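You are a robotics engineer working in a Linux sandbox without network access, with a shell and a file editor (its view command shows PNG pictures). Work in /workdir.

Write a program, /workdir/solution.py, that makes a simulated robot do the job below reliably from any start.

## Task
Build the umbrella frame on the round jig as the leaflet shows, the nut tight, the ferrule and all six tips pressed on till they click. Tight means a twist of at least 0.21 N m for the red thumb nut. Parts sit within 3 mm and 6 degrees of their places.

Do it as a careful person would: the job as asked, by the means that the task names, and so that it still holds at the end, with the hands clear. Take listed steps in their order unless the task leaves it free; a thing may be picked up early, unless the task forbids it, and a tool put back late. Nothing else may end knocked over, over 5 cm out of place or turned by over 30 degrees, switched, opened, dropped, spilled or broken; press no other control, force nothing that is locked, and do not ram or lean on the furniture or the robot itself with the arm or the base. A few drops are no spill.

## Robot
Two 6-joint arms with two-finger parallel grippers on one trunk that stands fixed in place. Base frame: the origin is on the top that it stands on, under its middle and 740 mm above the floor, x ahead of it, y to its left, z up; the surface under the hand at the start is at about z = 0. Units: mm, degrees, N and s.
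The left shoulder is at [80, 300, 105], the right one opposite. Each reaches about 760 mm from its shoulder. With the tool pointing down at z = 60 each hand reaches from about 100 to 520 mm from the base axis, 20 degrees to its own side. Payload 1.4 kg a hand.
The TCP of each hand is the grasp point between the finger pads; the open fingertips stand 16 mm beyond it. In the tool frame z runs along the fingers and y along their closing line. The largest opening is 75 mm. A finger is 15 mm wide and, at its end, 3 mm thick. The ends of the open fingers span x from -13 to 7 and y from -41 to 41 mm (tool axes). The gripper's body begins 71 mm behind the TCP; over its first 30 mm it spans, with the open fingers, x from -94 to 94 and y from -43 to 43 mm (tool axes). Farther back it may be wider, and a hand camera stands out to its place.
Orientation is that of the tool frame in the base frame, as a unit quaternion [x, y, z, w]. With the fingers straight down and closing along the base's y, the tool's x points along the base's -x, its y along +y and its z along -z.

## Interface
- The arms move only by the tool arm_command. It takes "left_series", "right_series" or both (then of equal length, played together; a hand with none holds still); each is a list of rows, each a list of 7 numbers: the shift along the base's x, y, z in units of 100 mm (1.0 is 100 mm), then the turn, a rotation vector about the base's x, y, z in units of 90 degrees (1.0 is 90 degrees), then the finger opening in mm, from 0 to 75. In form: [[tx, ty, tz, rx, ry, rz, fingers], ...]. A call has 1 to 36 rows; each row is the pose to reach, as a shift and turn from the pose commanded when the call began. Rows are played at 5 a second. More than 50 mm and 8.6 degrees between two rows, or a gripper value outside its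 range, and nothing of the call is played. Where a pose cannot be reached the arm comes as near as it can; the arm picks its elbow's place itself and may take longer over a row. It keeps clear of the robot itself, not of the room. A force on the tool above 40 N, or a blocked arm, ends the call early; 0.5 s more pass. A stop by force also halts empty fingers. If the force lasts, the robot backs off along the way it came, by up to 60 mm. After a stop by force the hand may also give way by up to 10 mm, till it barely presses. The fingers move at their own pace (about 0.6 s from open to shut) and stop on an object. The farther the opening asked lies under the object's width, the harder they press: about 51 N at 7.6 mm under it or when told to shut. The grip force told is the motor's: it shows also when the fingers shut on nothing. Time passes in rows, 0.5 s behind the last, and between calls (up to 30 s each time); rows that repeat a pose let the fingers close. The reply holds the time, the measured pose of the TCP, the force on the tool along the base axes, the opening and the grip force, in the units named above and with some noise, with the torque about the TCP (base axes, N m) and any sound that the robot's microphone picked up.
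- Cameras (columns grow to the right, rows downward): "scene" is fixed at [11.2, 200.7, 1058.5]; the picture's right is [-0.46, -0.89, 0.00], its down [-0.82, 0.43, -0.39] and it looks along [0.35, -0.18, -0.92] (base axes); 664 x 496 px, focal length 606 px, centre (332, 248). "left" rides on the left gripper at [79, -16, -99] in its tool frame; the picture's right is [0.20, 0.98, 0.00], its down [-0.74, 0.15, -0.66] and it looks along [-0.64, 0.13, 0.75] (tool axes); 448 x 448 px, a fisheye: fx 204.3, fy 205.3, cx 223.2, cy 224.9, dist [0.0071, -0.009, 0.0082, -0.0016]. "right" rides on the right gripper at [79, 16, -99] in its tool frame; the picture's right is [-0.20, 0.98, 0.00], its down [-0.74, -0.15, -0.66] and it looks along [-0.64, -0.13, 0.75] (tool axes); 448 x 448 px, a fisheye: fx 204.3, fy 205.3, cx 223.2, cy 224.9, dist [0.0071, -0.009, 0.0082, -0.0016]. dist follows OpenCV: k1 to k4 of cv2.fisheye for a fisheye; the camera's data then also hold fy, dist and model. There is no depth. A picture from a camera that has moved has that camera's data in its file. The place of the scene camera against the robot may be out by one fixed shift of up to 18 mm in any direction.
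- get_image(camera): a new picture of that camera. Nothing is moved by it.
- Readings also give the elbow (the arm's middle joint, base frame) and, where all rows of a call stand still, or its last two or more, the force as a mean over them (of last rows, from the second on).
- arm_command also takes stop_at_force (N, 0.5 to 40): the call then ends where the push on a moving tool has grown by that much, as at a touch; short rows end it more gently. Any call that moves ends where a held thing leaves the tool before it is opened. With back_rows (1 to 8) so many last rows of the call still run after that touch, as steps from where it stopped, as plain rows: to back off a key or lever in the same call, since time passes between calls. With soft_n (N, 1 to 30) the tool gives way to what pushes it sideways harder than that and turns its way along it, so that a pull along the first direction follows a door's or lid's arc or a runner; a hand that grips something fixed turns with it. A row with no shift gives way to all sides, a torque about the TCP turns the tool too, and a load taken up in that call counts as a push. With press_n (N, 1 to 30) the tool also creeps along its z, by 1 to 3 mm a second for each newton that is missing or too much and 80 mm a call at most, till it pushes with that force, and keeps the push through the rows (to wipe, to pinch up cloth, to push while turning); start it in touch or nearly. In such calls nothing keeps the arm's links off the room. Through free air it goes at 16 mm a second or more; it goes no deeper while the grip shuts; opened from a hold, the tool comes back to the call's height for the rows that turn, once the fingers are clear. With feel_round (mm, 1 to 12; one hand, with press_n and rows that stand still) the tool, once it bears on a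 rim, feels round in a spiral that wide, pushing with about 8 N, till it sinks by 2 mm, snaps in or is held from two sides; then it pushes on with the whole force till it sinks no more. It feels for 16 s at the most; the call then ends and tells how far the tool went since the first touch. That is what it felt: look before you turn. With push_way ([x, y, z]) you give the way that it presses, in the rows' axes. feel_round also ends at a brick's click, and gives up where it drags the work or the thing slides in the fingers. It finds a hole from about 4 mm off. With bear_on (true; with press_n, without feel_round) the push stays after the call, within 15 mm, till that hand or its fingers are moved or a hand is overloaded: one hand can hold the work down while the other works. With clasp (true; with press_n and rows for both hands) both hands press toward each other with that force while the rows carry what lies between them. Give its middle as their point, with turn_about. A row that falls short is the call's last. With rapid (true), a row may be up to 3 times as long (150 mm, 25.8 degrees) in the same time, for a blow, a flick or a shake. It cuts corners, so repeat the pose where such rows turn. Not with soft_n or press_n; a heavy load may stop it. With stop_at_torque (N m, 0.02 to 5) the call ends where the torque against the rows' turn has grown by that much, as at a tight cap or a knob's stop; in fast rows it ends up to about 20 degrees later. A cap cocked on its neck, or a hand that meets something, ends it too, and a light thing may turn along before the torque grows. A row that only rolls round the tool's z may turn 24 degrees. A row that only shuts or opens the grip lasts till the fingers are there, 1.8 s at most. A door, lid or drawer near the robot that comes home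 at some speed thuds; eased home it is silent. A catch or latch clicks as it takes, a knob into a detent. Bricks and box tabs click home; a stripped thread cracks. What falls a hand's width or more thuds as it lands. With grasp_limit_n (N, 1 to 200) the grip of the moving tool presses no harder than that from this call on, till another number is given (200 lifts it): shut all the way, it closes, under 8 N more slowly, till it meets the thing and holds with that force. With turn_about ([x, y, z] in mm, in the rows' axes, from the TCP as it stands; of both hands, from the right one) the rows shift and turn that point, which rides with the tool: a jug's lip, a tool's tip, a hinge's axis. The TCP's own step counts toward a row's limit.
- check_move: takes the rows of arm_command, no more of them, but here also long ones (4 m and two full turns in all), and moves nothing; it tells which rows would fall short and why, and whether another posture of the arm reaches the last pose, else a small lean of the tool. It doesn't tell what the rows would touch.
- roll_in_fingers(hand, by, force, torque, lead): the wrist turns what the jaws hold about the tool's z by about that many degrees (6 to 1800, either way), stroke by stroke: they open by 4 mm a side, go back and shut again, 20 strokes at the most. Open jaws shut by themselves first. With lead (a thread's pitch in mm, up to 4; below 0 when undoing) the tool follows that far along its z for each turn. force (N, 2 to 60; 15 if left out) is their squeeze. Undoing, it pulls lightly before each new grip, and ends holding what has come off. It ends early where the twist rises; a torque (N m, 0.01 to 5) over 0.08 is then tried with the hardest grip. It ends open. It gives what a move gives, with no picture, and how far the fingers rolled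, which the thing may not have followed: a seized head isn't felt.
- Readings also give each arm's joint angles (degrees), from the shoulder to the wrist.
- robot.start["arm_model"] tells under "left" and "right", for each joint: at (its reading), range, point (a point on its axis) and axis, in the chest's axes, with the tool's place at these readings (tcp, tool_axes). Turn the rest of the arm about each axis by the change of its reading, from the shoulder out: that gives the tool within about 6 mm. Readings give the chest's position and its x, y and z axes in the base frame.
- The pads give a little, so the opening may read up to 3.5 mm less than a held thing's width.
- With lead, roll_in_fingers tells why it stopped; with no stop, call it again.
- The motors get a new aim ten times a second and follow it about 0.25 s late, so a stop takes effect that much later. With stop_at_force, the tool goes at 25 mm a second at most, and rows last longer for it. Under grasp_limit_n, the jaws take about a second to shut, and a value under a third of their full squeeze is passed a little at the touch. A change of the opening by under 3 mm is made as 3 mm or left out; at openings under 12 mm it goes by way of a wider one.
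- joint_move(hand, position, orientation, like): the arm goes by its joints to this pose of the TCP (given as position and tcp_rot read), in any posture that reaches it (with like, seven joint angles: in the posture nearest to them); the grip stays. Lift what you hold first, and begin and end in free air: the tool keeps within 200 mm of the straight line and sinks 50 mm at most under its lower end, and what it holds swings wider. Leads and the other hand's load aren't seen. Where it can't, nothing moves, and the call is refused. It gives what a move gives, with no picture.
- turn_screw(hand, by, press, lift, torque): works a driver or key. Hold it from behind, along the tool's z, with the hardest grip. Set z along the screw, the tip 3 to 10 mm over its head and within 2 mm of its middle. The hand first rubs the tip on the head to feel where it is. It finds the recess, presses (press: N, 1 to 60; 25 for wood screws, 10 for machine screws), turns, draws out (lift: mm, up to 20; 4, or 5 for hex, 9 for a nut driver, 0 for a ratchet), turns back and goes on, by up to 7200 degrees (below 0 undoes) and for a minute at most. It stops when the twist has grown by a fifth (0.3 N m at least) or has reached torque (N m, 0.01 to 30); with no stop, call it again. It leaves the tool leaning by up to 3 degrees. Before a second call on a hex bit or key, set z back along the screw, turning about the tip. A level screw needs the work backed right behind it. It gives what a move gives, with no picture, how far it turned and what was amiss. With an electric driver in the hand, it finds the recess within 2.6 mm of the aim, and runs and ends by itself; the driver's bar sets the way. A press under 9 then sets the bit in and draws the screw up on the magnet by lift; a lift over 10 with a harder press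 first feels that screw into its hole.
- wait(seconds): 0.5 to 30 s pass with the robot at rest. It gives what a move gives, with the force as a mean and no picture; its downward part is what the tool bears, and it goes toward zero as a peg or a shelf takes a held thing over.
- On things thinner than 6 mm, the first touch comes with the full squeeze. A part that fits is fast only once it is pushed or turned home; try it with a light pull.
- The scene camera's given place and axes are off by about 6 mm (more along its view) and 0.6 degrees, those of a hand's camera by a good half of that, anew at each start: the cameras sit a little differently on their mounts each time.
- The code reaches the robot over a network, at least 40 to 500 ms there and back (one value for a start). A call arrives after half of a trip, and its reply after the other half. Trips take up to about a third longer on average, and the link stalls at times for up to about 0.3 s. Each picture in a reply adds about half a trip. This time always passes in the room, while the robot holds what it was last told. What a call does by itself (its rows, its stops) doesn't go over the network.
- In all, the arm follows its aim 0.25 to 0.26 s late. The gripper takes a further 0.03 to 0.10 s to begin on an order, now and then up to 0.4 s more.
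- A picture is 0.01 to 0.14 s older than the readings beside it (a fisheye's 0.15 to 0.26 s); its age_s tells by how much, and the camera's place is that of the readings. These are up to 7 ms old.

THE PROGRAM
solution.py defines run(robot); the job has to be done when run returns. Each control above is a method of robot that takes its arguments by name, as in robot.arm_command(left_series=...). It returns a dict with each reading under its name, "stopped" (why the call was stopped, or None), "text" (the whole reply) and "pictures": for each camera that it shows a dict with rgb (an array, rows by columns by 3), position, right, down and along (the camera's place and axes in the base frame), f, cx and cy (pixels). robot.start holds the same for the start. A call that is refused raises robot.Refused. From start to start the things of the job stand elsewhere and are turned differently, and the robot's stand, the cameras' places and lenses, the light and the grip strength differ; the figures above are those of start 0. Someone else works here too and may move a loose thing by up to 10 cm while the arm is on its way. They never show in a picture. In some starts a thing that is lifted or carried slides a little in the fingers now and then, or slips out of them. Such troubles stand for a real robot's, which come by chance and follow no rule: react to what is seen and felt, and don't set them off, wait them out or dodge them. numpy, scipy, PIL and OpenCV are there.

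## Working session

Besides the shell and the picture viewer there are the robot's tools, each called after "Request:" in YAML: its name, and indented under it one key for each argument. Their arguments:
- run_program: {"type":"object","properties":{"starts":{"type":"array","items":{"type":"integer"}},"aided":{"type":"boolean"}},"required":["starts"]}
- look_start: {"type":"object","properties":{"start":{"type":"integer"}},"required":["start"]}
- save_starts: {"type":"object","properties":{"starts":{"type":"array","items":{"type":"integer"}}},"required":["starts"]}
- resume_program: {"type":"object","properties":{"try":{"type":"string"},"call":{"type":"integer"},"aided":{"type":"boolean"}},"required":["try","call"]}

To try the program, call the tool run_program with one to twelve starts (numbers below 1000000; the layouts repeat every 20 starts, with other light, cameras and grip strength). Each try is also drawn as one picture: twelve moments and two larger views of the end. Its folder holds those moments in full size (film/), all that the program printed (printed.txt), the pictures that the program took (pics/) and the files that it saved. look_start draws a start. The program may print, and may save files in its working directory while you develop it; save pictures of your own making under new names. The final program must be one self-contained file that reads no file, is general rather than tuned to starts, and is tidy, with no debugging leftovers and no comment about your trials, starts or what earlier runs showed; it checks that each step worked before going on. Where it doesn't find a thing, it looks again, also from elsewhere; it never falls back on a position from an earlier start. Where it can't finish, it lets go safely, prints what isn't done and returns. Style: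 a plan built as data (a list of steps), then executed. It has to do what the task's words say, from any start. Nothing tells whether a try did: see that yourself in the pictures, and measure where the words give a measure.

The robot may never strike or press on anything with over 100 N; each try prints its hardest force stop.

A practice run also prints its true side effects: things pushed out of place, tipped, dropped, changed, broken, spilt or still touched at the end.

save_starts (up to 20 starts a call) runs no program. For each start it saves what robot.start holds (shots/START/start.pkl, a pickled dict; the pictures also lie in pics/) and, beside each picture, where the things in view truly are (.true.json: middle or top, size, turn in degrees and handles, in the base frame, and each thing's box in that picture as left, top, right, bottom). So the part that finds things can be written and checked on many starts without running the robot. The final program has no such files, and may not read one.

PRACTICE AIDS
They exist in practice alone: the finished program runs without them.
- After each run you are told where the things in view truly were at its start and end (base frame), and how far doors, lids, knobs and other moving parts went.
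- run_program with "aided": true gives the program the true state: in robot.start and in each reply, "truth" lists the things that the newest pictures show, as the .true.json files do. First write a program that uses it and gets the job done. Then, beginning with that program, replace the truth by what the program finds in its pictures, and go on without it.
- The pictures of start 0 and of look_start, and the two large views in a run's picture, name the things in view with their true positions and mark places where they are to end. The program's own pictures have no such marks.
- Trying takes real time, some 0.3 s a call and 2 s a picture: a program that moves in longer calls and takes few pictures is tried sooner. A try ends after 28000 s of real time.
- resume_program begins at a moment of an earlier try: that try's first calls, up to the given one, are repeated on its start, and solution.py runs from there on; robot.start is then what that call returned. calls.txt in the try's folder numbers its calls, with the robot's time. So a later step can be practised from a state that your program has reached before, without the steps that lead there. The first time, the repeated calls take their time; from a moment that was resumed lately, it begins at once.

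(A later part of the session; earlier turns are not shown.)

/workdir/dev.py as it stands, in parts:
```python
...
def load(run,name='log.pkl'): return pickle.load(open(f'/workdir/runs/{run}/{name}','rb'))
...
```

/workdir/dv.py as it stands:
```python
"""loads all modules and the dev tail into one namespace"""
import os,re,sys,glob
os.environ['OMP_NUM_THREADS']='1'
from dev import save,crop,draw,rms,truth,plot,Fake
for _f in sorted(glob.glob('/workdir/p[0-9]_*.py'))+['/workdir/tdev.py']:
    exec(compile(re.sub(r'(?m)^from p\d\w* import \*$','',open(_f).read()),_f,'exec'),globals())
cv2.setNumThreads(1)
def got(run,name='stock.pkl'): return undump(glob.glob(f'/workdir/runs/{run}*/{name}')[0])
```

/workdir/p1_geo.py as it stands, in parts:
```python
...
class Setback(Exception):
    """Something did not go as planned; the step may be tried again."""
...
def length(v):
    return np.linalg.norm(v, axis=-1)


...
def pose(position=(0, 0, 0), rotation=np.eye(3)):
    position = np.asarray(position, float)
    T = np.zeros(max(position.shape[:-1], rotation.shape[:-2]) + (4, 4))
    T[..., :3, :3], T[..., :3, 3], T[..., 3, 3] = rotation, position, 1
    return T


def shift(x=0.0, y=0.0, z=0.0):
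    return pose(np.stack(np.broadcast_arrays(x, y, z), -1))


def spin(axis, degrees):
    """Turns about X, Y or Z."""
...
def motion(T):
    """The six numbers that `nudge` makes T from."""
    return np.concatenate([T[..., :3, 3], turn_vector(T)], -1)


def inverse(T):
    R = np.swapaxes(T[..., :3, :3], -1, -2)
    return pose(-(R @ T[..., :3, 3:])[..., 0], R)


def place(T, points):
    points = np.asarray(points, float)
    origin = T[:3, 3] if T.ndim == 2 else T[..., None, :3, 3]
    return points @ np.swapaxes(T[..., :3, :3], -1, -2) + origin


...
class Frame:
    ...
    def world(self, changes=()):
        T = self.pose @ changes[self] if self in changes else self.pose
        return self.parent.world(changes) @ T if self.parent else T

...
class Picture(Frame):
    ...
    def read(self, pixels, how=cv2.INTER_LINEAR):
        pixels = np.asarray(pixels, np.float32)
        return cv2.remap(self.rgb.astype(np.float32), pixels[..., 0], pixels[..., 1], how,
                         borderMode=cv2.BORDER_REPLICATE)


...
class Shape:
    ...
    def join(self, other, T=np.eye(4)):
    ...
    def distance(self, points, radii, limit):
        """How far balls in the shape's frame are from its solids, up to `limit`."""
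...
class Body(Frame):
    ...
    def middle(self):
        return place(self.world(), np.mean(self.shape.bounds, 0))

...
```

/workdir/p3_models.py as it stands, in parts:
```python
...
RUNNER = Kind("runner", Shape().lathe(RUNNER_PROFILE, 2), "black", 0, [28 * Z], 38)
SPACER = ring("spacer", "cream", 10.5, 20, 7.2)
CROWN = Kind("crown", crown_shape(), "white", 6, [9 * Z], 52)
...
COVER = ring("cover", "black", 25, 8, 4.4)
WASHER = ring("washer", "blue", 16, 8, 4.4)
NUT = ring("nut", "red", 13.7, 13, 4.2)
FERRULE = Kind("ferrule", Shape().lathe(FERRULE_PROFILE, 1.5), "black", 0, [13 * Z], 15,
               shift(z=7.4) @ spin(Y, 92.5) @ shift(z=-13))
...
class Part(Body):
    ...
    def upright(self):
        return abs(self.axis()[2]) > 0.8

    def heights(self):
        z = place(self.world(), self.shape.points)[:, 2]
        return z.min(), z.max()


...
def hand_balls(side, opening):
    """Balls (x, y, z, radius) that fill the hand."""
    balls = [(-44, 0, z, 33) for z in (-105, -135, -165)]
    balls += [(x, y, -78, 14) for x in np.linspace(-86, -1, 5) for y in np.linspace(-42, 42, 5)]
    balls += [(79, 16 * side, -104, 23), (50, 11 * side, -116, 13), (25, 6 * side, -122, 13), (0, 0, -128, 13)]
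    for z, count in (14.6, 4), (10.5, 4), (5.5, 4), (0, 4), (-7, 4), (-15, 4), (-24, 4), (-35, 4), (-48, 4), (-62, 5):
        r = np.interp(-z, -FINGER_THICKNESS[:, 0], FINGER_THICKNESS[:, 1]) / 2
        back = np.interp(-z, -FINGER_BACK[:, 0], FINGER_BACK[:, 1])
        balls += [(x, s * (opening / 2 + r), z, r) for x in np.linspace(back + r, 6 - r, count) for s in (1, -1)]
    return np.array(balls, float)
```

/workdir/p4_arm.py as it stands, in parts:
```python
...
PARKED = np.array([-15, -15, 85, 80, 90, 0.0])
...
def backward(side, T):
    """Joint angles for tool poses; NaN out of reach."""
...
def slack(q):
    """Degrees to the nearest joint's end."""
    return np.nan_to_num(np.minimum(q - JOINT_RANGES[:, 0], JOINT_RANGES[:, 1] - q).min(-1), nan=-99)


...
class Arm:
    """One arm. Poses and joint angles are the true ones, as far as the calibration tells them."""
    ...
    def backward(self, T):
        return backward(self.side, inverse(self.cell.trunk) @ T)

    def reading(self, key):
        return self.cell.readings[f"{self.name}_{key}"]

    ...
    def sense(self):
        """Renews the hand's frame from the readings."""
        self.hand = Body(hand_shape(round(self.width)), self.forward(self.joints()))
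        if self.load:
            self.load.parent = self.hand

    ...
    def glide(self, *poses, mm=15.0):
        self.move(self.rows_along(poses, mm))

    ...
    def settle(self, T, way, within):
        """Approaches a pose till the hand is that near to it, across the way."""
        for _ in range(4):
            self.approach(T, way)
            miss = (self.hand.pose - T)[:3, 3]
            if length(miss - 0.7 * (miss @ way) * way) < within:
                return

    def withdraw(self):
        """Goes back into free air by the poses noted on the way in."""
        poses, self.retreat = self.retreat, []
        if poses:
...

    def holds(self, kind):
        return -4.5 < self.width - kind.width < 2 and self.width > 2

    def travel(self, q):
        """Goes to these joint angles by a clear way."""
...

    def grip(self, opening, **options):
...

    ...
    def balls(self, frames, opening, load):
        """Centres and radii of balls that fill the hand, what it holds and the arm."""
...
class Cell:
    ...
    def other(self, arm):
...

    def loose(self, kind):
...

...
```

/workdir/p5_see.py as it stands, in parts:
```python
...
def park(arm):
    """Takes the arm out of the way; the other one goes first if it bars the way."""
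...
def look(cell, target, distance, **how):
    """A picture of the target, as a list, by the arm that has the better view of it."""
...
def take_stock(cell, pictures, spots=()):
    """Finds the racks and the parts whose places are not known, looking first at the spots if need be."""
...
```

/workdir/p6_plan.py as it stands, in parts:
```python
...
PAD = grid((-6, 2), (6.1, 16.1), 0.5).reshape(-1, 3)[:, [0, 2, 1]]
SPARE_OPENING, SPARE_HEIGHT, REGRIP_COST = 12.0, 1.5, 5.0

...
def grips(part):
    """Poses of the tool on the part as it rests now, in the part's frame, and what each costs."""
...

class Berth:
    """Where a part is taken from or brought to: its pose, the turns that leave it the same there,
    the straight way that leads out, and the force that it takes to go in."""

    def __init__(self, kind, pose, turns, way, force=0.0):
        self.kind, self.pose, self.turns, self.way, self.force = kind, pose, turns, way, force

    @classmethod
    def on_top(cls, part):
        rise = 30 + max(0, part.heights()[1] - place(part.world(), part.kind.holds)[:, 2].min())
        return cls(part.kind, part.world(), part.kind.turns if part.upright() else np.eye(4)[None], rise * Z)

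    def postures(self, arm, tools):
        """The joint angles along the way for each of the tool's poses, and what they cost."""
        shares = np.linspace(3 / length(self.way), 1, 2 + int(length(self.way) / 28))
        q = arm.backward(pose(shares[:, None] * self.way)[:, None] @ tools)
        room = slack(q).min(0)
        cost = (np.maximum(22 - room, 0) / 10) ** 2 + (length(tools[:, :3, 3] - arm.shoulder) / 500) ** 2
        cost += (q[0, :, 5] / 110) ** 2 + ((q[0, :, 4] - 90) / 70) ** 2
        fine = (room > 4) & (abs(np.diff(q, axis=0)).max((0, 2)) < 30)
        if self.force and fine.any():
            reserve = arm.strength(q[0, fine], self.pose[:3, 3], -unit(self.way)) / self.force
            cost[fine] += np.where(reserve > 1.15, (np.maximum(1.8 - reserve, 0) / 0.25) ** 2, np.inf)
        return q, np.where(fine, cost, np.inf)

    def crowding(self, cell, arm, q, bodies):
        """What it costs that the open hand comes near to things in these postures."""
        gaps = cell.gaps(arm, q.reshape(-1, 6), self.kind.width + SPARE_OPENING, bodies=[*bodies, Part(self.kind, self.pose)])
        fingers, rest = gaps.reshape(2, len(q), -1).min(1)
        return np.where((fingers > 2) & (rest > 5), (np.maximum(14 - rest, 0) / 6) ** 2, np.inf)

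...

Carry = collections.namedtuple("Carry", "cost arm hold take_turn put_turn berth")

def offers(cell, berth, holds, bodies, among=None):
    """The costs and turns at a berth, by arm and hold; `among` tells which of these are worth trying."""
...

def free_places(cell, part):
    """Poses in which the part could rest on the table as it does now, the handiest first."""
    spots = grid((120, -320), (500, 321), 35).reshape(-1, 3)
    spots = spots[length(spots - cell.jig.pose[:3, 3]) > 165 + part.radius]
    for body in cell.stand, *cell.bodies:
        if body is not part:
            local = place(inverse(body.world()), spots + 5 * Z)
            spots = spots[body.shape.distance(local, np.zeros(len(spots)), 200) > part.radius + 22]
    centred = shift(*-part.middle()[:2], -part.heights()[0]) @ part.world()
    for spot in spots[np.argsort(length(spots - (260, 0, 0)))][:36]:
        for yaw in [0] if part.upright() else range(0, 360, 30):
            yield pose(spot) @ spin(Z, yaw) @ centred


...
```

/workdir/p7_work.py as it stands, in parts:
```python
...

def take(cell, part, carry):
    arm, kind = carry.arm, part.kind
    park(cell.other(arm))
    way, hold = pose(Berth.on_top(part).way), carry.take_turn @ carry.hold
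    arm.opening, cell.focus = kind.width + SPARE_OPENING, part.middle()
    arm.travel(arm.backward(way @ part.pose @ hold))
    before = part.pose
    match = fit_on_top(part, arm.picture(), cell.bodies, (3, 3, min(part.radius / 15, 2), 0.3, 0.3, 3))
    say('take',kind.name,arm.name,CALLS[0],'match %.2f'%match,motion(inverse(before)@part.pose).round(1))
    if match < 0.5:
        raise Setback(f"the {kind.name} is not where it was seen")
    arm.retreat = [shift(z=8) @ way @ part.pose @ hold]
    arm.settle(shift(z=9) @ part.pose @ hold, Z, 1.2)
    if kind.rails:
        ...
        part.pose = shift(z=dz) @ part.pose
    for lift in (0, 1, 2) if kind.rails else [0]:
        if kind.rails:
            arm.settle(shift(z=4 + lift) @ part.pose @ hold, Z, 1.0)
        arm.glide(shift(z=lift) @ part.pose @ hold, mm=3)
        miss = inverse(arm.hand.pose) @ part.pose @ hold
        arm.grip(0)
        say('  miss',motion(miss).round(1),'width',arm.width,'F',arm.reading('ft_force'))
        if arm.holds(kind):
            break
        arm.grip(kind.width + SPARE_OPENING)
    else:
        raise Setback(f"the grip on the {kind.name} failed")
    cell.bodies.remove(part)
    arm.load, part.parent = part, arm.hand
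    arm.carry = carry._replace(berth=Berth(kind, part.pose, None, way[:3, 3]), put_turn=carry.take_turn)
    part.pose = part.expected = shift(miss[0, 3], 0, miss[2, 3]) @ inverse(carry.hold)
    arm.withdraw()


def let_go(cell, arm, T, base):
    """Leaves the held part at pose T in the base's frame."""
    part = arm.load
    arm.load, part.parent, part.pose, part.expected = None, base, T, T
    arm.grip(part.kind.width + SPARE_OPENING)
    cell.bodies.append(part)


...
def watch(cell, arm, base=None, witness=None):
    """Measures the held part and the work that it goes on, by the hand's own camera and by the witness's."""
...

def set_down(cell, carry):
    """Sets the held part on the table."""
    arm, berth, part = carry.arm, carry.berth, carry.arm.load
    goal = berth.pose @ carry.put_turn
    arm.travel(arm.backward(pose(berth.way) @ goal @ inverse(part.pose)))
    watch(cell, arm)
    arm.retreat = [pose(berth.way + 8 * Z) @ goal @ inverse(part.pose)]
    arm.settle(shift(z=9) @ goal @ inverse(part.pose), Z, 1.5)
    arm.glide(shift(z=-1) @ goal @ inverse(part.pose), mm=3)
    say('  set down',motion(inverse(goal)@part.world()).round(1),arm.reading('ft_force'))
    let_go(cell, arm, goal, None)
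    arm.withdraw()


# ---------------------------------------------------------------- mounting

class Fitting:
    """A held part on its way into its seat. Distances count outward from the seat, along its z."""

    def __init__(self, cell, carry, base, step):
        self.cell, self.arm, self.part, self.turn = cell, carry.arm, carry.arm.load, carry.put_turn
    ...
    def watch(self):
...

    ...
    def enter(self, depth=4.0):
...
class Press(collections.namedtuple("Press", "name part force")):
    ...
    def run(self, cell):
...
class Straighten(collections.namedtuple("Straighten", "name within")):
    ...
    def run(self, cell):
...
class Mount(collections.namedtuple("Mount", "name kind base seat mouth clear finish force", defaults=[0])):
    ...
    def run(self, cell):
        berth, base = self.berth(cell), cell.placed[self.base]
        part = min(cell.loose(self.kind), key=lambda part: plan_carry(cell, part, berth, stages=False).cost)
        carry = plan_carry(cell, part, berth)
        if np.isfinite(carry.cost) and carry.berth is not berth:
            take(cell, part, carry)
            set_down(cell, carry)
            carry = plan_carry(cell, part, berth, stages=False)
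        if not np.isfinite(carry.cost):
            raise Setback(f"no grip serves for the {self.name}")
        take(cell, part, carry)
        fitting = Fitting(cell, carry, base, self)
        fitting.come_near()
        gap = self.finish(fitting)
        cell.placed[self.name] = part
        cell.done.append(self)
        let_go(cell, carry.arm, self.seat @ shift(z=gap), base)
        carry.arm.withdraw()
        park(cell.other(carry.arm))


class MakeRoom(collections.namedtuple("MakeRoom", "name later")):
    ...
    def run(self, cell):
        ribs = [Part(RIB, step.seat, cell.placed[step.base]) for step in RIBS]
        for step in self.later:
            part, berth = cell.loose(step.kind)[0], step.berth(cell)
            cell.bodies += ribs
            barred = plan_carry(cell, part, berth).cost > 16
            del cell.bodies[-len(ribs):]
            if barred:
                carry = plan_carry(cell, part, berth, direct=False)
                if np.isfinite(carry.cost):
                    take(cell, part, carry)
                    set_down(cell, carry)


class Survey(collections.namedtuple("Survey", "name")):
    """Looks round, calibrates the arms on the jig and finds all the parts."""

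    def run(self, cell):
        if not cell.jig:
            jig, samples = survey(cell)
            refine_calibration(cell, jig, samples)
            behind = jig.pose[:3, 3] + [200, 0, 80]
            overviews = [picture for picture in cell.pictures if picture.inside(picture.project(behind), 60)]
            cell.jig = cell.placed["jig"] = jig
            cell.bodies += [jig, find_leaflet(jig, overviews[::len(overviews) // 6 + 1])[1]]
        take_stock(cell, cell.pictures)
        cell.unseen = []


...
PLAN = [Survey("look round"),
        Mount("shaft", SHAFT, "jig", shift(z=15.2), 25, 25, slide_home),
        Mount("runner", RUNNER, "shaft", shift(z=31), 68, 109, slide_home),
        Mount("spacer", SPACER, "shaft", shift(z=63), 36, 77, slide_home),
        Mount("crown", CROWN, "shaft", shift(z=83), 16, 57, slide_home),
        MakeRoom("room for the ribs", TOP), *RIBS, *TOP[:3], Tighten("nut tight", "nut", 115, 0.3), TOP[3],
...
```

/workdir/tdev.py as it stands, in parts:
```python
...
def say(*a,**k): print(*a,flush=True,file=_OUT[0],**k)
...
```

View /workdir/v/a.png

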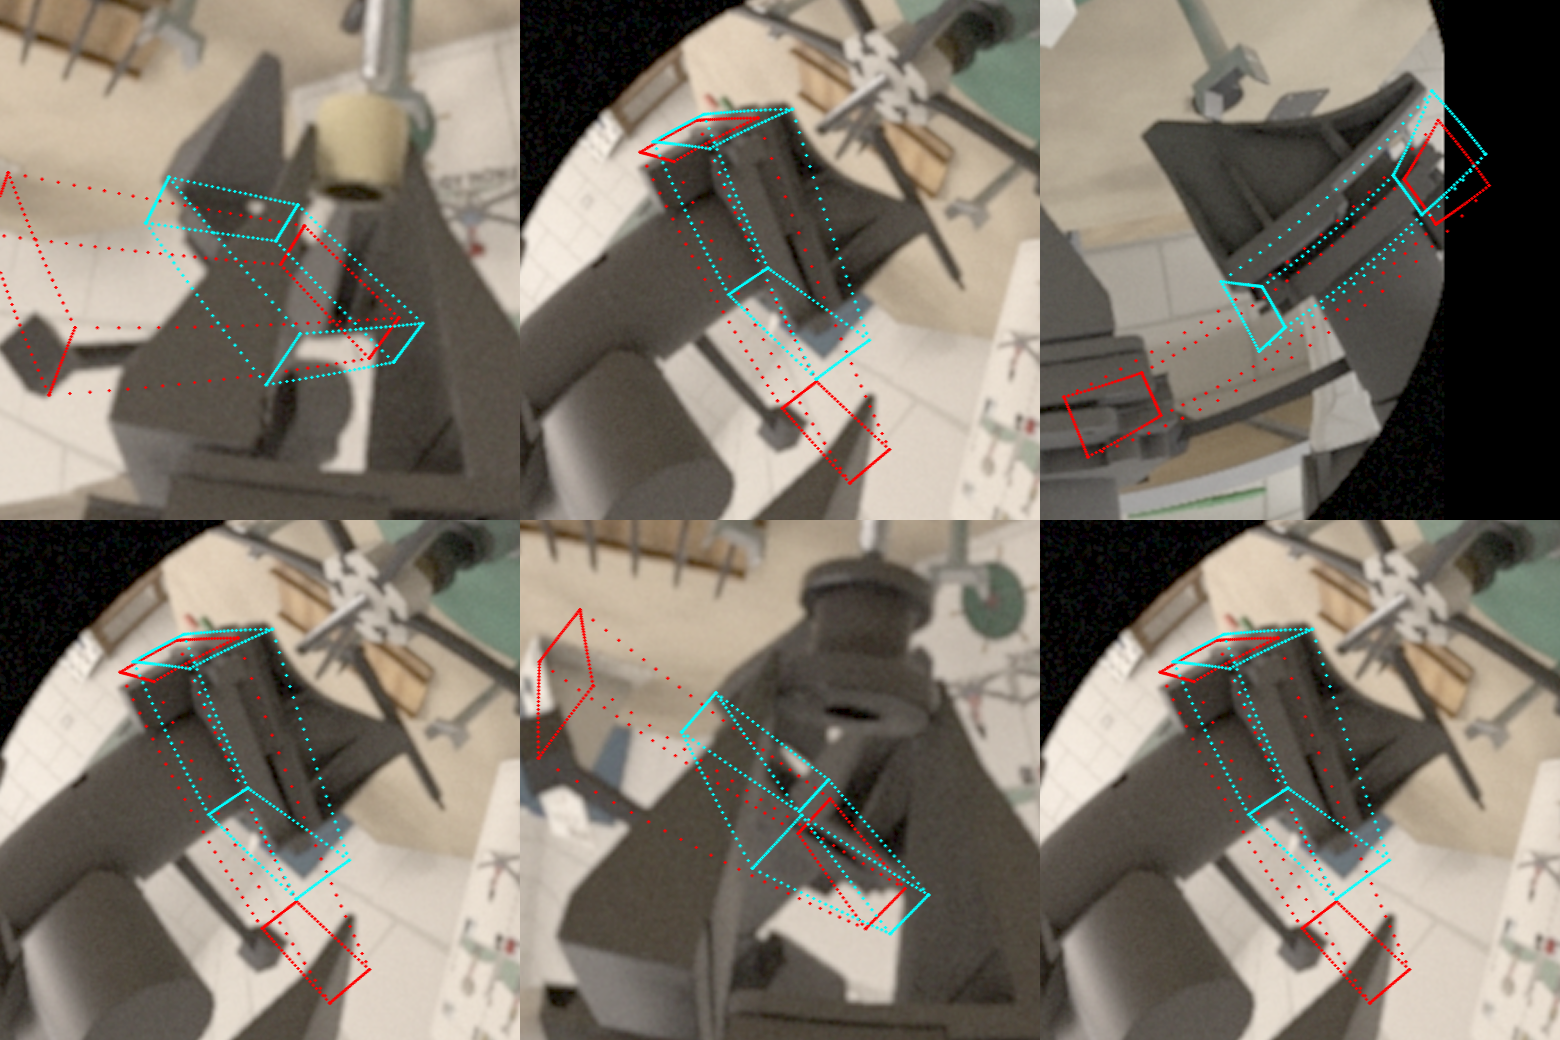

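```bash
cd /workdir; cp -r p*.py old/ 2>/dev/null; python3 - <<'E'
import re
s=open('p3_models.py').read()
s=s.replace("""    balls += [(x, y, -78, 14) for x in np.linspace(-86, -1, 5) for y in np.linspace(-42, 42, 5)]
    balls += [(79, 16 * side, -104, 23), (50, 11 * side, -116, 13), (25, 6 * side, -122, 13), (0, 0, -128, 13)]
""","""    balls += [(x, y, -80, 13) for x in np.linspace(-85, -3, 6) for y in np.linspace(-34, 34, 5)]
    balls += [(80, 16 * side, -102, 19), (52, 11 * side, -118, 13), (26, 6 * side, -124, 13), (0, 0, -128, 13)]
""")
open('p3_models.py','w').write(s)

s=open('p6_plan.py').read()
a=s.index('class Berth:'); b=s.index('    def postures(')
s=s[:a]+'''class Berth:
    """Where a part is taken from or brought to: its pose, the turns that leave it the same there,
    the straight way that leads out, and the force that it takes to go in."""

    def __init__(self, kind, pose, turns, way, force=0.0):
        self.kind, self.pose, self.turns, self.way, self.force = kind, pose, turns, way, force
        self.width = kind.width

    @classmethod
    def on_top(cls, part, askew=False):
        """The berth of a resting part. Taken askew, a short lying part turns as the fingers shut on it."""
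        T = part.world()
        point = place(T, part.kind.holds).mean(0)
        turns = part.kind.turns if part.upright() else np.eye(4)[None]
        berth = cls(part.kind, T, turns, (30 + max(0, part.heights()[1] - point[2])) * Z)
        if askew:
            berth.turns = inverse(T) @ pose(point) @ spin(Z, np.arange(-90, 90, 10)) @ pose(-point) @ T
            berth.width = 2 * part.radius
        return berth

'''+s[b:]
s=s.replace("self.kind.width + SPARE_OPENING, bodies=[*bodies","self.width + SPARE_OPENING, bodies=[*bodies")
s=s.replace('"cost arm hold take_turn put_turn berth"','"cost arm hold source take_turn berth put_turn"')
a=s.index('def free_places(')
s=s[:a]+'''def free_places(cell, part, bodies):
    """Poses in which the part could rest on the table as it does now, the handier ones first."""
    random = np.random.default_rng(0)
    x, y, yaws = random.uniform((110, -480, 0), (480, 480, 360), (4000, 3)).T
    order = np.argsort(np.hypot(x - 260, y / 2) + random.uniform(0, 120, len(x)))
    poses = (shift(x, y) @ spin(Z, yaws) @ shift(*-part.middle()[:2], -part.heights()[0]) @ part.world())[order]
    for body in cell.stand, *bodies:
        points = place(inverse(body.world()) @ poses, part.kind.balls[::2, :3]).reshape(-1, 3)
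        poses = poses[body.shape.distance(points, np.zeros(len(points)), 25).reshape(len(poses), -1).min(1, initial=25) > 20]
    return poses[length(poses[:, :2, 3] - cell.jig.pose[:2, 3]) > 150]


def plan_carry(cell, part, berth, direct=True, stages=True, later=()):
    """The best way to bring the part to the berth; or, if it needs a new grip, to a place on the table.
    `later` are the things that will have been mounted by the time that it goes on from there."""
    holds, hold_costs = grips(part)
    bodies = [body for body in cell.bodies if body is not part]
    put, put_turns = offers(cell, berth, holds, [*bodies, *later])
    carries = []
    for askew in [False, True] if stages and not part.upright() and part.radius < 25 else [False]:
        source = Berth.on_top(part, askew)
        take, take_turns = offers(cell, source, holds, bodies)
        take += hold_costs + askew * ASKEW_COST

        def carry(goal, costs, turns, further):
            i = np.unravel_index((take + costs).argmin(), take.shape)
            return Carry(take[i] + costs[i] + further, cell.arms[i[0]], holds[i[1]], source, take_turns[i], goal, turns[i])

        carries.append(carry(berth, put, put_turns, 0 if direct and not askew else np.inf))
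        least, found = take.min() + REGRIP_COST + (hold_costs + put).min(), 0
        for T in free_places(cell, part, [*bodies, *later])[:400] if stages else ():
            if found == 20 or least + 3 >= min(entry.cost for entry in carries):
                break
            stage = Berth.on_top(Part(part.kind, T))
            stage.width = source.width
            costs, turns = offers(cell, stage, holds, [*bodies, *later], np.isfinite(take) | np.isfinite(put))
            carries.append(carry(stage, costs, turns, REGRIP_COST + (costs + hold_costs + put).min()))
            found += np.isfinite(carries[-1].cost)
    return min(carries, key=lambda entry: entry.cost)
'''
s=s.replace("SPARE_OPENING, SPARE_HEIGHT, REGRIP_COST = 12.0, 1.5, 5.0","SPARE_OPENING, SPARE_HEIGHT = 12.0, 1.5\nREGRIP_COST, ASKEW_COST = 5.0, 4.0")
open('p6_plan.py','w').write(s)
E
sed -n 140,355p p1_geo.py
```

```text
    def _bend(self, angle):
        a, k = angle * angle, self.dist
        return 1 + a * (k[0] + a * (k[1] + a * (k[2] + a * k[3])))

    def pixels(self, points):
        """Pixels of points in the camera's frame."""
        if self.dist is None:
            return points[..., :2] / np.maximum(points[..., 2:], 1e-3) * self.focal + self.centre
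        r = np.hypot(points[..., 0], points[..., 1]) + 1e-9
        angle = np.minimum(np.arctan2(r, points[..., 2]), 1.5)
        return points[..., :2] * (angle * self._bend(angle) / r)[..., None] * self.focal + self.centre

    def project(self, points):
        return self.pixels(place(inverse(self.world()), points))

    def inside(self, pixels, border=3.0):
        rows, columns = self.rgb.shape[:2]
        if self.dist is not None:
            return length(pixels - [columns / 2, rows / 2]) < columns / 2 - 2 - border
        return (abs(pixels - [columns / 2, rows / 2]) < [columns / 2 - border, rows / 2 - border]).all(-1)

    def read(self, pixels, how=cv2.INTER_LINEAR):
        pixels = np.asarray(pixels, np.float32)
        return cv2.remap(self.rgb.astype(np.float32), pixels[..., 0], pixels[..., 1], how,
                         borderMode=cv2.BORDER_REPLICATE)


# ---------------------------------------------------------------- shapes

def polygon(sides, across, z):
    """Corners of a regular polygon, `across` wide over its flats, with a flat facing along x."""
    a = (np.arange(sides) + 0.5) * 2 * np.pi / sides
    r = across / 2 / np.cos(np.pi / sides)
    return np.c_[r * np.cos(a), r * np.sin(a), np.full(sides, float(z))]


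def corners(xs, ys, zs):
    return np.array(list(itertools.product(xs, ys, zs)), float)


def rectangle(x0, x1, half_width, z):
    return np.array([(x0, -half_width, z), (x1, -half_width, z), (x1, half_width, z), (x0, half_width, z)], float)


class Shape:
    """A rigid body: samples of its sharp edges, the round sides that make its outline,
    and the convex solids that hide and obstruct other things."""

    def __init__(self):
        self.edges = np.zeros((0, 4, 3))
        self.sides = []
        self.solids = []
        self.points = np.zeros((0, 3))

    def _add(self, point, tangent, normal_a, normal_b):
        rows = np.stack(np.broadcast_arrays(point, tangent, normal_a, normal_b), 1)
        self.edges = np.concatenate([self.edges, rows])
        return self

    def line(self, a, b, normal_a, normal_b, count):
        """A straight edge between two faces."""
        a, b = np.asarray(a, float), np.asarray(b, float)
        along = ((np.arange(count) + 1) / (count + 1))[:, None]
        return self._add(a + (b - a) * along, unit(b - a), unit(normal_a), unit(normal_b))

    def outline(self, points, up, counts, closed=True):
        """The edges of a flat face; the corners run anticlockwise about `up`, round a hole clockwise."""
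        ends = list(zip(points, np.roll(points, -1, 0)))[:None if closed else -1]
        for (a, b), count in zip(ends, np.resize(counts, len(ends))):
            self.line(a, b, up, np.cross(b - a, up), count)
        return self

    def solid(self, points):
        points = np.asarray(points, float)
        planes = ConvexHull(points).equations
        planes = planes[np.unique(planes.round(4), axis=0, return_index=True)[1]]
        middle = (points.max(0) + points.min(0)) / 2
        self.solids.append((planes, middle, length(points - middle).max()))
        self.points = np.concatenate([self.points, points])
        return self

    def rod(self, a, b, radius):
        across = np.linalg.svd(np.subtract([b], a))[2][1:]
        ring = polygon(8, 2 * radius, 0)[:, :2] @ across
        return self.solid(np.r_[ring + a, ring + b])

    def prism(self, base, height, counts, upright=2, ends=(-1, 1)):
        top = base + height * Z
        if 1 in ends:
            self.outline(top, Z, counts)
        if -1 in ends:
            self.outline(np.roll(base[::-1], 1, 0), -Z, np.resize(counts, len(base))[::-1])
        for before, here, after in zip(np.roll(base, 1, 0), base, np.roll(base, -1, 0)):
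            self.line(here, here + height * Z, np.cross(here - before, Z), np.cross(after - here, Z), upright)
        return self.solid(np.r_[base, top])

    def lathe(self, profile, spacing=3.0):
        """A round body. The (radius, z) corners run outward along the bottom, up and in again."""
        profile = np.asarray(profile, float)
        run = unit(np.roll(profile, -1, 0) - profile)
        normals = np.c_[run[:, 1], -run[:, 0]]
        for i, ((r0, z0), (r1, z1)) in enumerate(zip(profile, np.roll(profile, -1, 0))):
            before, after = normals[i - 1], normals[i]
            if r0 > 0 and run[i - 1] @ after > 0:
                count = 4 * max(3, int(1.57 * r0 / spacing + 0.37))
                out = polygon(count, 2 * np.cos(np.pi / count), 0)
                self._add(r0 * out + z0 * Z, np.cross(Z, out), before[0] * out + before[1] * Z,
                          after[0] * out + after[1] * Z)
            if z1 > z0:
                self.sides.append((np.eye(4), r0, z0, r1, z1, max(1, int((z1 - z0) / spacing + 0.37))))
                sides = 12 if r0 < 10 else 20 if r0 < 40 else 48
                across = 2 * np.cos(np.pi / sides)
                self.solid(np.r_[polygon(sides, r0 * across, z0), polygon(sides, r1 * across, z1)])
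        return self

    def tube(self, radius, z0, z1, bore=0.0, spacing=3.0):
        return self.lathe([(bore, z0), (radius, z0), (radius, z1), (bore, z1)], spacing)

    def join(self, other, T=np.eye(4)):
        R = T[:3, :3]
        edges = other.edges @ R.T
        edges[:, 0] += T[:3, 3]
        self.edges = np.concatenate([self.edges, edges])
        self.points = np.concatenate([self.points, place(T, other.points)])
        self.sides += [(T @ frame, *rest) for frame, *rest in other.sides]
        for planes, middle, radius in other.solids:
            normals = planes[:, :3] @ R.T
            self.solids.append((np.c_[normals, planes[:, 3] - normals @ T[:3, 3]], place(T, middle), radius))
        return self

    def bounds(self):
        points = self.points if self.solids else self.edges[:, 0]
        return points.min(0), points.max(0)

    def corners(self):
        """The corner points of each solid."""
        return [self.points[(self.points @ planes[:, :3].T + planes[:, 3]).max(1) < 0.01] for planes, *_ in self.solids]

    def bevelled(self):
        """The solids with further planes that touch their edges, for truer distances."""
        ways = np.array([unit(way) for way in itertools.product((-1, 0, 1), repeat=3) if 1 <= way.count(0) <= 2])
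        return [(np.r_[planes, np.c_[ways, -(points @ ways.T).max(0)]], middle, radius)
                for (planes, middle, radius), points in zip(self.solids, self.corners)]

    def samples(self, eye):
        """Edge points, their tangents, their outward normals (zero off the outline) and whether
        they show to an eye that is given in the shape's frame."""
        point, tangent, a, b = self.edges.transpose(1, 0, 2)
        view = unit(eye - point)
        fa, fb = (a * view).sum(1), (b * view).sum(1)
        on_outline = np.minimum(fa, fb) < 0.02
        shows = (np.maximum(fa, fb) > 0.1) & (on_outline | ((a * b).sum(1) < 0.6))
        out = [(point, tangent, (a + b) * on_outline[:, None], shows)]
        for frame, r0, z0, r1, z1, count in self.sides:
            e = (eye - frame[:3, 3]) @ frame[:3, :3]
            slope = (r1 - r0) / (z1 - z0)
            cosine = (r0 + slope * (e[2] - z0)) / (np.hypot(e[0], e[1]) + 1e-9)
            s = np.tile((np.arange(count) + 0.5) / count, 2)[:, None]
            a = np.arctan2(e[1], e[0]) + np.repeat([-1, 1], count) * np.arccos(min(max(cosine, -1), 1))
            radial = np.stack([np.cos(a), np.sin(a), 0 * a], 1) @ frame[:3, :3].T
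            points = frame[:3, 3] + radial * (r0 + (r1 - r0) * s) + (z0 + (z1 - z0) * s) * frame[:3, 2]
            out.append((points, radial * slope + frame[:3, 2], radial, np.full(2 * count, abs(cosine) < 0.9)))
        return [np.concatenate(column) for column in zip(*out)]

    def hides(self, eye, points, grow=-0.25):
        """Which points lie behind one of the solids, all in the shape's frame."""
        hidden = np.zeros(len(points), bool)
        reach = length(points - eye)
        rays = (points - eye) / reach[:, None]
        for planes, middle, radius in self.solids:
            along = rays @ (middle - eye)
            near = np.flatnonzero((((middle - eye) ** 2).sum() - along ** 2 < (radius + 2 * abs(grow)) ** 2)
                                  & (along - radius < reach) & ~hidden)
            if len(near):
                start = planes[:, :3] @ eye + planes[:, 3] - grow
                rate = rays[near] @ planes[:, :3].T
                crossing = -start / np.where(abs(rate) < 1e-9, 1e-9, rate)
                enter = np.where(rate < 0, crossing, 0).max(1)
                leave = np.where(rate >= 0, crossing, np.inf).min(1)
                hidden[near] = enter < np.minimum(leave, reach[near] - 0.3)
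        return hidden

    def distance(self, points, radii, limit):
        """How far balls in the shape's frame are from its solids, up to `limit`."""
        gaps = np.full(len(points), float(limit))
        low, high = self.bounds
        index = np.flatnonzero(np.maximum(low - points, points - high).max(1) < radii + limit)
        points, radii = points[index], radii[index]
        for planes, middle, radius in self.bevelled if len(index) else ():
            near = ((points - middle) ** 2).sum(1) < (radii + radius + limit) ** 2
            gap = (points[near] @ planes[:, :3].T + planes[:, 3]).max(1) - radii[near]
            gaps[index[near]] = np.minimum(gaps[index[near]], gap)
        return gaps


class Body(Frame):
    """A shape at a pose."""

    def __init__(self, shape, pose, parent=None):
        super().__init__(pose, parent)
        self.shape = shape

    def middle(self):
        return place(self.world(), np.mean(self.shape.bounds, 0))

    @property
    def radius(self):
        return length(np.subtract(*self.shape.bounds)) / 2

    def hides(self, eye, points, grow=1.0):
        back = inverse(self.world())
        return self.shape.hides(place(back, eye), place(back, points), grow)
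```

```bash
cd /workdir; cat p2_fit.py
```

```text
from p1_geo import *


# ---------------------------------------------------------------- fitting shapes to pictures

class Sight:
    """The edges of one body in one picture; `blockers` are the bodies that may hide it."""

    STEP, GAMMA = 0.5, 1.8

    def __init__(self, picture, body, blockers=(), weight=1.0):
        self.picture, self.body, self.weight = picture, body, weight
        eye = picture.world()[:3, 3]
        line = body.middle() - eye
        self.blockers = []
        for blocker in blockers:
            off = blocker.middle() - eye
            share = np.clip(off @ line / (line @ line), 0, 1)
            if blocker is not body and length(off - share * line) < blocker.radius + body.radius + 5:
                self.blockers.append(blocker)
        self.frames = set(picture.chain()) ^ set(body.chain())

    def locate(self, changes):
        return inverse(self.picture.world(changes)) @ self.body.world(changes)

    def select(self, changes):
        """Picks the edge samples that should show, with their pixels and the directions across them."""
        T, picture, shape = self.locate(changes), self.picture, self.body.shape
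        eye = inverse(T)[:3, 3]
        points, tangents, outward, shows = shape.samples(eye)
        index = np.flatnonzero(shows & picture.inside(picture.pixels(place(T, points))))
        index = index[~shape.hides(eye, points[index])]
        for blocker in self.blockers:
            to_blocker = inverse(blocker.world(changes)) @ self.body.world(changes)
            index = index[~blocker.shape.hides(place(to_blocker, eye), place(to_blocker, points[index]), 0.6)]
        self.index, self.points = index, points[index]
        self.pixels = picture.pixels(place(T, self.points))
        run = picture.pixels(place(T, self.points + 0.1 * tangents[index])) - self.pixels
        away = picture.pixels(place(T, self.points + 0.1 * outward[index])) - self.pixels
        self.normals = unit(run[:, ::-1] * [1, -1])
        self.normals[(away * self.normals).sum(1) < 0] *= -1
        self.on_outline = outward[index].any(1)
        return len(index)

    def search(self, changes, reach):
        """Finds the three likeliest edges across each sample, within `reach` pixels."""
        if not self.select(changes):
            self.found = self.strength = np.zeros((0, 3))
            return
        steps = np.arange(-reach - 1.5, reach + 1.6, self.STEP)
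        line = self.pixels[:, None] + steps[:, None] * self.normals[:, None]
        beside = self.normals[:, None, ::-1] * [1, -1]
        strips = self.picture.read(np.concatenate([line - beside, line, line + beside]), cv2.INTER_CUBIC)
        profile = np.maximum(strips.reshape(3, *line.shape[:2], 3).mean(0), 0)
        light = profile ** self.GAMMA
        slope = (light[:, 4:] + light[:, 3:-1] - light[:, 1:-3] - light[:, :-4]) / 3
        level = profile[:, 3:-3].mean(2)
        slope = np.sqrt((slope ** 2).sum(2) + 3 * ((slope - slope.mean(2, keepdims=True)) ** 2).sum(2))
        before, here, after = slope[:, :-2], slope[:, 1:-1], slope[:, 2:]
        strength = np.where((here >= before) & (here > after), here, 0)
        strength /= self.GAMMA * (level + 3) ** (self.GAMMA - 1) * (level + 40)
        offset = steps[3:-3] + self.STEP * 0.5 * (before - after) / np.minimum(before - 2 * here + after, -1e-6)
        best = np.argsort(-strength, 1)[:, :3]
        self.found = np.take_along_axis(offset, best, 1)
        strength = np.take_along_axis(strength, best, 1)
        self.strength = np.clip((strength - 0.035) / 0.1, 0, 1) * np.sqrt(strength / (strength[:, :1] + 1e-9))

    def offsets(self, changes):
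        moved = self.picture.pixels(place(self.locate(changes), self.points)) - self.pixels
        return (moved * self.normals).sum(1)

    def information(self):
        """How sharply the edges that should show pin the body down, along its own axes."""
        self.select({})
        slopes = np.array([self.offsets({self.body: pose(0.1 * axis)}) for axis in (X, Y, Z)]) / 0.1
        return slopes @ slopes.T

    def misses(self, offsets, scale):
        """Distance of each sample from its likeliest edge, and the trust in that edge."""
        miss = offsets[:, None] - self.found
        trust = self.strength / (1 + (miss / scale) ** 2) ** 2
        best = trust.argmax(1)[:, None]
        self.miss = np.take_along_axis(miss, best, 1)[:, 0]
        self.trust = np.take_along_axis(trust, best, 1)[:, 0]
        return self.miss, self.trust * self.weight

    @property
    def match(self):
        """The share of the expected edges that were found in place; the outline counts most."""
        weights = np.where(self.on_outline, 1.0, 0.3)
        return float(weights[self.trust > 0.12].sum() / max(weights.sum(), 8))


def fit(sights, free, reaches=(6, 3, 2), noise=1.0):
    """Moves the frames in `free`, each known within six spreads or a covariance, till the sights'
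    edges lie on those of the pictures. Returns the frames' new covariances."""
    frames = list(free)
    blocks = [slice(6 * i, 6 * i + 6) for i in range(len(frames))]
    prior = np.zeros((6 * len(frames),) * 2)
    for frame, block in zip(frames, blocks):
        spread = np.asarray(free[frame], float)
        prior[block, block] = np.linalg.inv(spread) if spread.ndim == 2 else np.diag(np.maximum(spread, 1e-3) ** -2)
    x = np.zeros(len(prior))
    changes = {frame: np.eye(4) for frame in frames}
    for reach in reaches:
        slopes, x0 = [], x
        for sight in sights:
            sight.search(changes, reach)
            slopes.append(np.zeros((len(sight.points), len(x))))
            for frame, block in zip(frames, blocks):
                for k in range(6) if frame in sight.frames else ():
                    changed = {**changes, frame: nudge(x[block] + 0.01 * np.eye(6)[k])}
                    slopes[-1][:, block.start + k] = sight.offsets(changed) / 0.01
        for scale in np.geomspace(reach * 0.7, max(reach * 0.25, 0.7), 5):
            hessian, gradient = prior, prior @ x
            for sight, slope in zip(sights, slopes):
                miss, trust = sight.misses(slope @ (x - x0), scale)
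                weighted = slope.T * trust / max(noise, scale) ** 2
                hessian, gradient = hessian + weighted @ slope, gradient + weighted @ miss
            x = x - np.linalg.solve(hessian, gradient)
        changes = {frame: nudge(x[block]) for frame, block in zip(frames, blocks)}
    for sight in sights:
        sight.misses(sight.offsets(changes), 0.8)
    for frame in frames:
        frame.pose = frame.pose @ changes[frame]
    covariance = np.linalg.inv(hessian)
    return {frame: covariance[block, block] for frame, block in zip(frames, blocks)}
```

```bash
cd /workdir; python3 - <<'E'
s=open('p6_plan.py').read()
s=s.replace("berth.width = 2 * part.radius","berth.width = length(np.ptp(part.shape.points, axis=0)[1:])")
s=s.replace('''Carry = collections.namedtuple("Carry", "cost arm hold source take_turn berth put_turn")


''','')
a=s.index('def plan_carry(')
s=s[:a]+'''Carry = collections.namedtuple("Carry", "cost part arm hold source take_turn berth put_turn")


class Errand:
    """The ways to take a resting part and bring it to a berth. `later` are the things that will
    have been mounted by the time that it goes there."""

    def __init__(self, cell, part, askew, berth, later):
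        self.cell, self.part, self.askew, self.berth = cell, part, askew, berth
        self.source, (self.holds, self.hold_costs) = Berth.on_top(part, askew), grips(part)
        bodies = [body for body in cell.bodies if body is not part]
        self.bodies = [*bodies, *later]
        self.take, self.take_turns = offers(cell, self.source, self.holds, bodies)
        self.put, self.put_turns = offers(cell, berth, self.holds, self.bodies)
        self.take += self.hold_costs + askew * ASKEW_COST
        self.least_staged = self.take.min() + REGRIP_COST + (self.hold_costs + self.put).min() + 3

    def carry(self, goal, costs, turns, further):
        i = np.unravel_index((self.take + costs).argmin(), costs.shape)
        return Carry(self.take[i] + costs[i] + further, self.part, self.cell.arms[i[0]], self.holds[i[1]],
                     self.source, self.take_turns[i], goal, turns[i])

    def direct(self):
        return self.carry(self.berth, self.put, self.put_turns, np.inf if self.askew else 0)

    def staged(self):
        """Carries to places on the table from where another grip or hand brings the part to the berth."""
        for T in free_places(self.cell, self.part, self.bodies)[:300]:
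            stage = Berth.on_top(Part(self.part.kind, T))
            stage.width = self.source.width
            costs, turns = offers(self.cell, stage, self.holds, self.bodies, np.isfinite(self.take) | np.isfinite(self.put))
            carry = self.carry(stage, costs, turns, REGRIP_COST + (costs + self.hold_costs + self.put).min())
            if np.isfinite(carry.cost):
                yield carry


def plan_carry(cell, kind, berth, direct=True, stages=True, later=()):
    """The best way to bring a loose part to the berth; or, if it needs a new grip, to a place on the table."""
    errands = [Errand(cell, part, askew, berth, later) for part in cell.loose(kind)
               for askew in ([False, True] if stages and not part.upright() and part.radius < 25 else [False])]
    if not errands:
        raise Setback(f"no loose {kind.name} is known")
    best = min((errand.direct() for errand in errands), key=lambda carry: carry.cost)
    best = best if direct else best._replace(cost=np.inf)
    for errand in sorted(errands, key=lambda errand: errand.least_staged)[:3] if stages else ():
        if errand.least_staged < best.cost:
            best = min([best, *itertools.islice(errand.staged(), 20)], key=lambda carry: carry.cost)
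    return best
'''
open('p6_plan.py','w').write(s)

s=open('p7_work.py').read()
s=s.replace('''def take(cell, part, carry):
    arm, kind = carry.arm, part.kind
    park(cell.other(arm))
    way, hold = pose(Berth.on_top(part).way), carry.take_turn @ carry.hold
    arm.opening, cell.focus = kind.width + SPARE_OPENING, part.middle()
''','''def take(cell, carry):
    arm, part, kind, source = carry.arm, carry.part, carry.part.kind, carry.source
    park(cell.other(arm))
    way, hold = pose(source.way), carry.take_turn @ carry.hold
    arm.opening, cell.focus = source.width + SPARE_OPENING, part.middle()
''')
s=s.replace('''        if arm.holds(kind):
            break
        arm.grip(kind.width + SPARE_OPENING)
''','''        if arm.holds(kind) and arm.width < source.width + 2:
            break
        arm.grip(source.width + SPARE_OPENING)
''')
s=s.replace("carry._replace(berth=Berth(kind, part.pose, None, way[:3, 3]), put_turn=carry.take_turn)","carry._replace(berth=Berth(kind, part.pose, None, source.way), put_turn=carry.take_turn)")
s=s.replace("    arm.grip(part.kind.width + SPARE_OPENING)\n    cell.bodies.append(part)","    arm.grip(max(part.kind.width, arm.width) + SPARE_OPENING)\n    cell.bodies.append(part)")
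a=s.index('def set_down('); b=s.index('# ---------------------------------------------------------------- mounting')
s=s[:a]+'''def set_down(cell, carry):
    """Sets the held part on the table. One that was taken askew is looked at afterwards."""
    arm, berth, part = carry.arm, carry.berth, carry.part
    goal, askew = berth.pose @ carry.put_turn, carry.source.width > part.kind.width
    arm.travel(arm.backward(pose(berth.way) @ goal @ inverse(part.pose)))
    if not askew:
        watch(cell, arm)
    arm.retreat = [pose(berth.way + 8 * Z) @ goal @ inverse(part.pose)]
    arm.settle(shift(z=9) @ goal @ inverse(part.pose), Z, 1.5)
    arm.glide(shift(z=-1) @ goal @ inverse(part.pose), mm=3)
    say('  set down',motion(inverse(goal)@part.world()).round(1),arm.reading('ft_force'))
    let_go(cell, arm, goal, None)
    arm.withdraw()
    if askew:
        pictures = look(cell, part.middle(), 170)
        cell.bodies.remove(part)
        take_stock(cell, pictures, [part.middle()])


'''+s[b:]
s=s.replace('''        part = min(cell.loose(self.kind), key=lambda part: plan_carry(cell, part, berth, stages=False).cost)
        carry = plan_carry(cell, part, berth)
        if np.isfinite(carry.cost) and carry.berth is not berth:
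            take(cell, part, carry)
            set_down(cell, carry)
            carry = plan_carry(cell, part, berth, stages=False)
        if not np.isfinite(carry.cost):
            raise Setback(f"no grip serves for the {self.name}")
        take(cell, part, carry)
''','''        carry = plan_carry(cell, self.kind, berth)
        if carry.berth is not berth:
            take(cell, carry)
            set_down(cell, carry)
            carry = plan_carry(cell, self.kind, berth, stages=False)
        if np.isinf(carry.cost):
            raise Setback(f"no grip serves for the {self.name}")
        take(cell, carry)
''')
s=s.replace('''        cell.placed[self.name] = part
''','''        cell.placed[self.name] = carry.part
''')
a=s.index('        for step in self.later:'); b=s.index('class Survey(')
s=s[:a]+'''        for step in self.later:
            berth = step.berth(cell)
            cell.bodies += ribs
            barred = plan_carry(cell, step.kind, berth).cost > 14
            del cell.bodies[-len(ribs):]
            if barred:
                carry = plan_carry(cell, step.kind, berth, direct=False, later=ribs)
                if np.isfinite(carry.cost):
                    take(cell, carry)
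                    set_down(cell, carry)


'''+s[b:]
open('p7_work.py','w').write(s)
s=open('p4_arm.py').read()
s=s.replace("return -4.5 < self.width - kind.width < 2 and self.width > 2","return self.width > max(kind.width - 4.5, 2)")
open('p4_arm.py','w').write(s)
E
cat > sim2.py <<'E'
"""offline planning test: perfect arms, no perception. usage: sim2.py seed moved n..."""
import dv
from dv import *
G=dv.__dict__
VERB=os.environ.get('V')
G['say']=(lambda *a,**k: print(*a,**k)) if VERB else (lambda *a,**k:None)
def play(self,path,**o):
    if slack(path).min()<-2: NOTE.append('limit')
    self.goal=path[-1]; self.sense()
    if 'stop_at_torque' in o:
        nut=self.cell.placed['nut']; nut.pose=nut.expected=shift(z=max(115,nut.pose[2,3]-3))
        return 'torque' if nut.pose[2,3]<115.1 else None
Arm.play=play; Arm.joints=lambda s:s.goal; Arm.restart=lambda s:None; Arm.reading=lambda s,k:(0,0,0); Arm.picture=lambda s:None
Arm.width=property(lambda s:s.opening if s.opening>0 else 10); Arm.holds=lambda s,k:True
_take=take
def take2(cell,carry):
    NOTE.append('%s%s%.0f'%(carry.arm.name[0],'a' if carry.source.width>carry.part.kind.width else '',carry.cost))
    Arm.width=property(lambda s:s.opening if s.opening>0 else carry.part.kind.width-1); _take(cell,carry); LAST[0]=carry.part
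LAST=[None]
def stock(cell,*a): cell.bodies.append(LAST[0])
def watch2(cell,arm,base=None,witness=None): return [1]
def push2(arm,point,way,travel): return True
def sw(cell,pics):
    if pics==[None] or pics==[]: 
        if TODO and 'nut tight' in [s.name for s in cell.done] and 'tip 6' in [s.name for s in cell.done]: return {cell.placed[TODO.pop()]:5}
    return {}
def thread(f): f.enter(); return 9
G.update(take=take2,take_stock=stock,watch=watch2,fit_on_top=lambda *a:1,locate=lambda *a:1,push=push2,swings=sw,feel_for_top=lambda *a:0,find_work=lambda *a:0,true_note=lambda f:'')
def look2(cell,*a,**k):
    n=len(cell.pictures); _look(cell,*a,**k)
    if len(cell.pictures)==n: NOTE.append('noview')
    return [None]
_look=look; G['look']=look2
seed,moved=int(sys.argv[1]),int(sys.argv[2])
for n in map(int,sys.argv[3:]):
    cell=got(f'04[234]_start{n}','lookround.pkl')['cell']; rng=np.random.default_rng([seed,n]); cell.done=[]; cell.pictures=[]
    if seed:
        M=shift(*rng.uniform(-15,15,2))@spin(Z,rng.uniform(-3,3))
        for b in cell.bodies: b.pose=M@b.pose
    for k in (RUNNER,SPACER,CROWN,COVER,WASHER,NUT,FERRULE) if moved else ():
        p=cell.loose(k)[0]
        for _ in range(50):
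            T=shift(*rng.uniform(-70,70,2))@p.pose; pts=place(T,k.balls[:,:3])
            if all(b.shape.distance(place(inverse(b.world()),pts),np.zeros(len(pts)),20).min()>8 for b in [cell.stand,*cell.bodies] if b is not p): p.pose=T; break
    out=[]; t=time.time(); TODO=[f'rib {k}' for k in range(1,7)]
    for step in PLAN[1:]:
        NOTE=[]
        try:
            if step.name=='nut': step=step._replace(finish=thread)
            step.run(cell)
        except Setback as e:
            NOTE.append('!!'+str(e))
            if isinstance(step,Mount) and step.name not in cell.placed:
                for a in cell.arms:
                    if a.load: cell.bodies.append(a.load); a.load.parent=None; a.load=None
                p=cell.loose(step.kind)[0]; p.parent=cell.placed[step.base]; p.pose=p.expected=step.seat; cell.placed[step.name]=p
            for a in cell.arms: a.goal=PARKED; a.retreat=[]; a.claims=[]; a.sense()
            if step not in cell.done: cell.done.append(step)
        if step not in cell.done: cell.done.append(step)
        if len(NOTE)>1 or any(x[0] not in 'lr' or x=='limit' or int(x.lstrip('lra'))>9 for x in NOTE): out.append(step.name+':'+'+'.join(NOTE))
    print(n,'%.0fs'%(time.time()-t),' | '.join(out),flush=True)
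E
(timeout 550 python3 sim2.py 0 0 21 22 23 24 25 26 27 28 29 30 > /tmp/a.txt 2>&1 &  timeout 550 python3 sim2.py 0 0 31 32 33 34 35 36 37 38 39 40 > /tmp/b.txt 2>&1; wait); cat /tmp/a.txt /tmp/b.txt
```

```text
21 36s rib 3:r8+l2 | rib 6:r9+l2 | ferrule:r10 | tip 3:l10+r3 | tip 6:l9+r3
22 36s rib 4:r8+r2 | ferrule:!!no grip serves for the ferrule | tip 2:l10+r3 | tip 3:l11+l4 | tip 6:la14+r2
23 39s rib 4:r8+r2 | rib 6:r8+r2 | ferrule:ra13+l2 | tip 5:la14+r3 | tip 6:la14+r3
24 34s ferrule:ra13+l2 | tip 3:l10+l3 | tip 6:l11+r5
25 38s rib 2:r9+l3 | ferrule:r11+r2 | tip 2:l10+r3 | tip 3:l10+l3 | tip 6:l11+r4
26 37s rib 6:r9+l2 | ferrule:l8+l1 | tip 3:l10+r3 | tip 6:l9+r3
27 35s tip 2:l10+r3 | tip 3:l10+r3 | tip 6:la15+r3
28 39s rib 4:r8+r2 | ferrule:la14+l1 | tip 3:l10+r3 | tip 6:l11+r5
29 38s tip 2:l9+l3 | tip 3:l10+l3 | tip 5:l9+r2 | tip 6:l10+r3
30 52s room for the ribs:r11 | rib 6:r9+r3 | ferrule:r11+l1 | tip 3:l10+r4 | tip 6:l9+r3
31 31s tip 3:l9+r3 | tip 5:l8+r2 | tip 6:l9+r3
32 39s rib 1:r9+r2 | rib 2:r10+r3 | rib 6:r10+l2 | tip 3:l10+r3 | tip 5:l12+l5 | tip 6:l13+r5
33 36s ferrule:ra12+r2 | tip 2:l10+r3 | tip 3:l10+l3 | tip 6:l11+r5
34 39s ferrule:ra13+r2 | tip 2:l10+r3 | tip 3:l10+r3 | tip 4:l15+l5 | tip 5:la13+r2 | tip 6:la16+r3
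35 34s tip 3:l10+r4 | tip 5:l9+r3 | tip 6:l10+r3
36 30s tip 3:r10
37 41s nut:l10+r2 | tip 3:l9+r3 | tip 5:l9+r2 | tip 6:l10+r3
38 34s rib 3:r8+l1 | rib 6:r10+l2 | tip 3:l9+r3 | tip 6:l10+r3
39 37s tip 2:l10+r4 | tip 3:l11+l3 | tip 6:l12+r5
40 38s washer:r11 | tip 2:l10+r3 | tip 3:l11+l4
```

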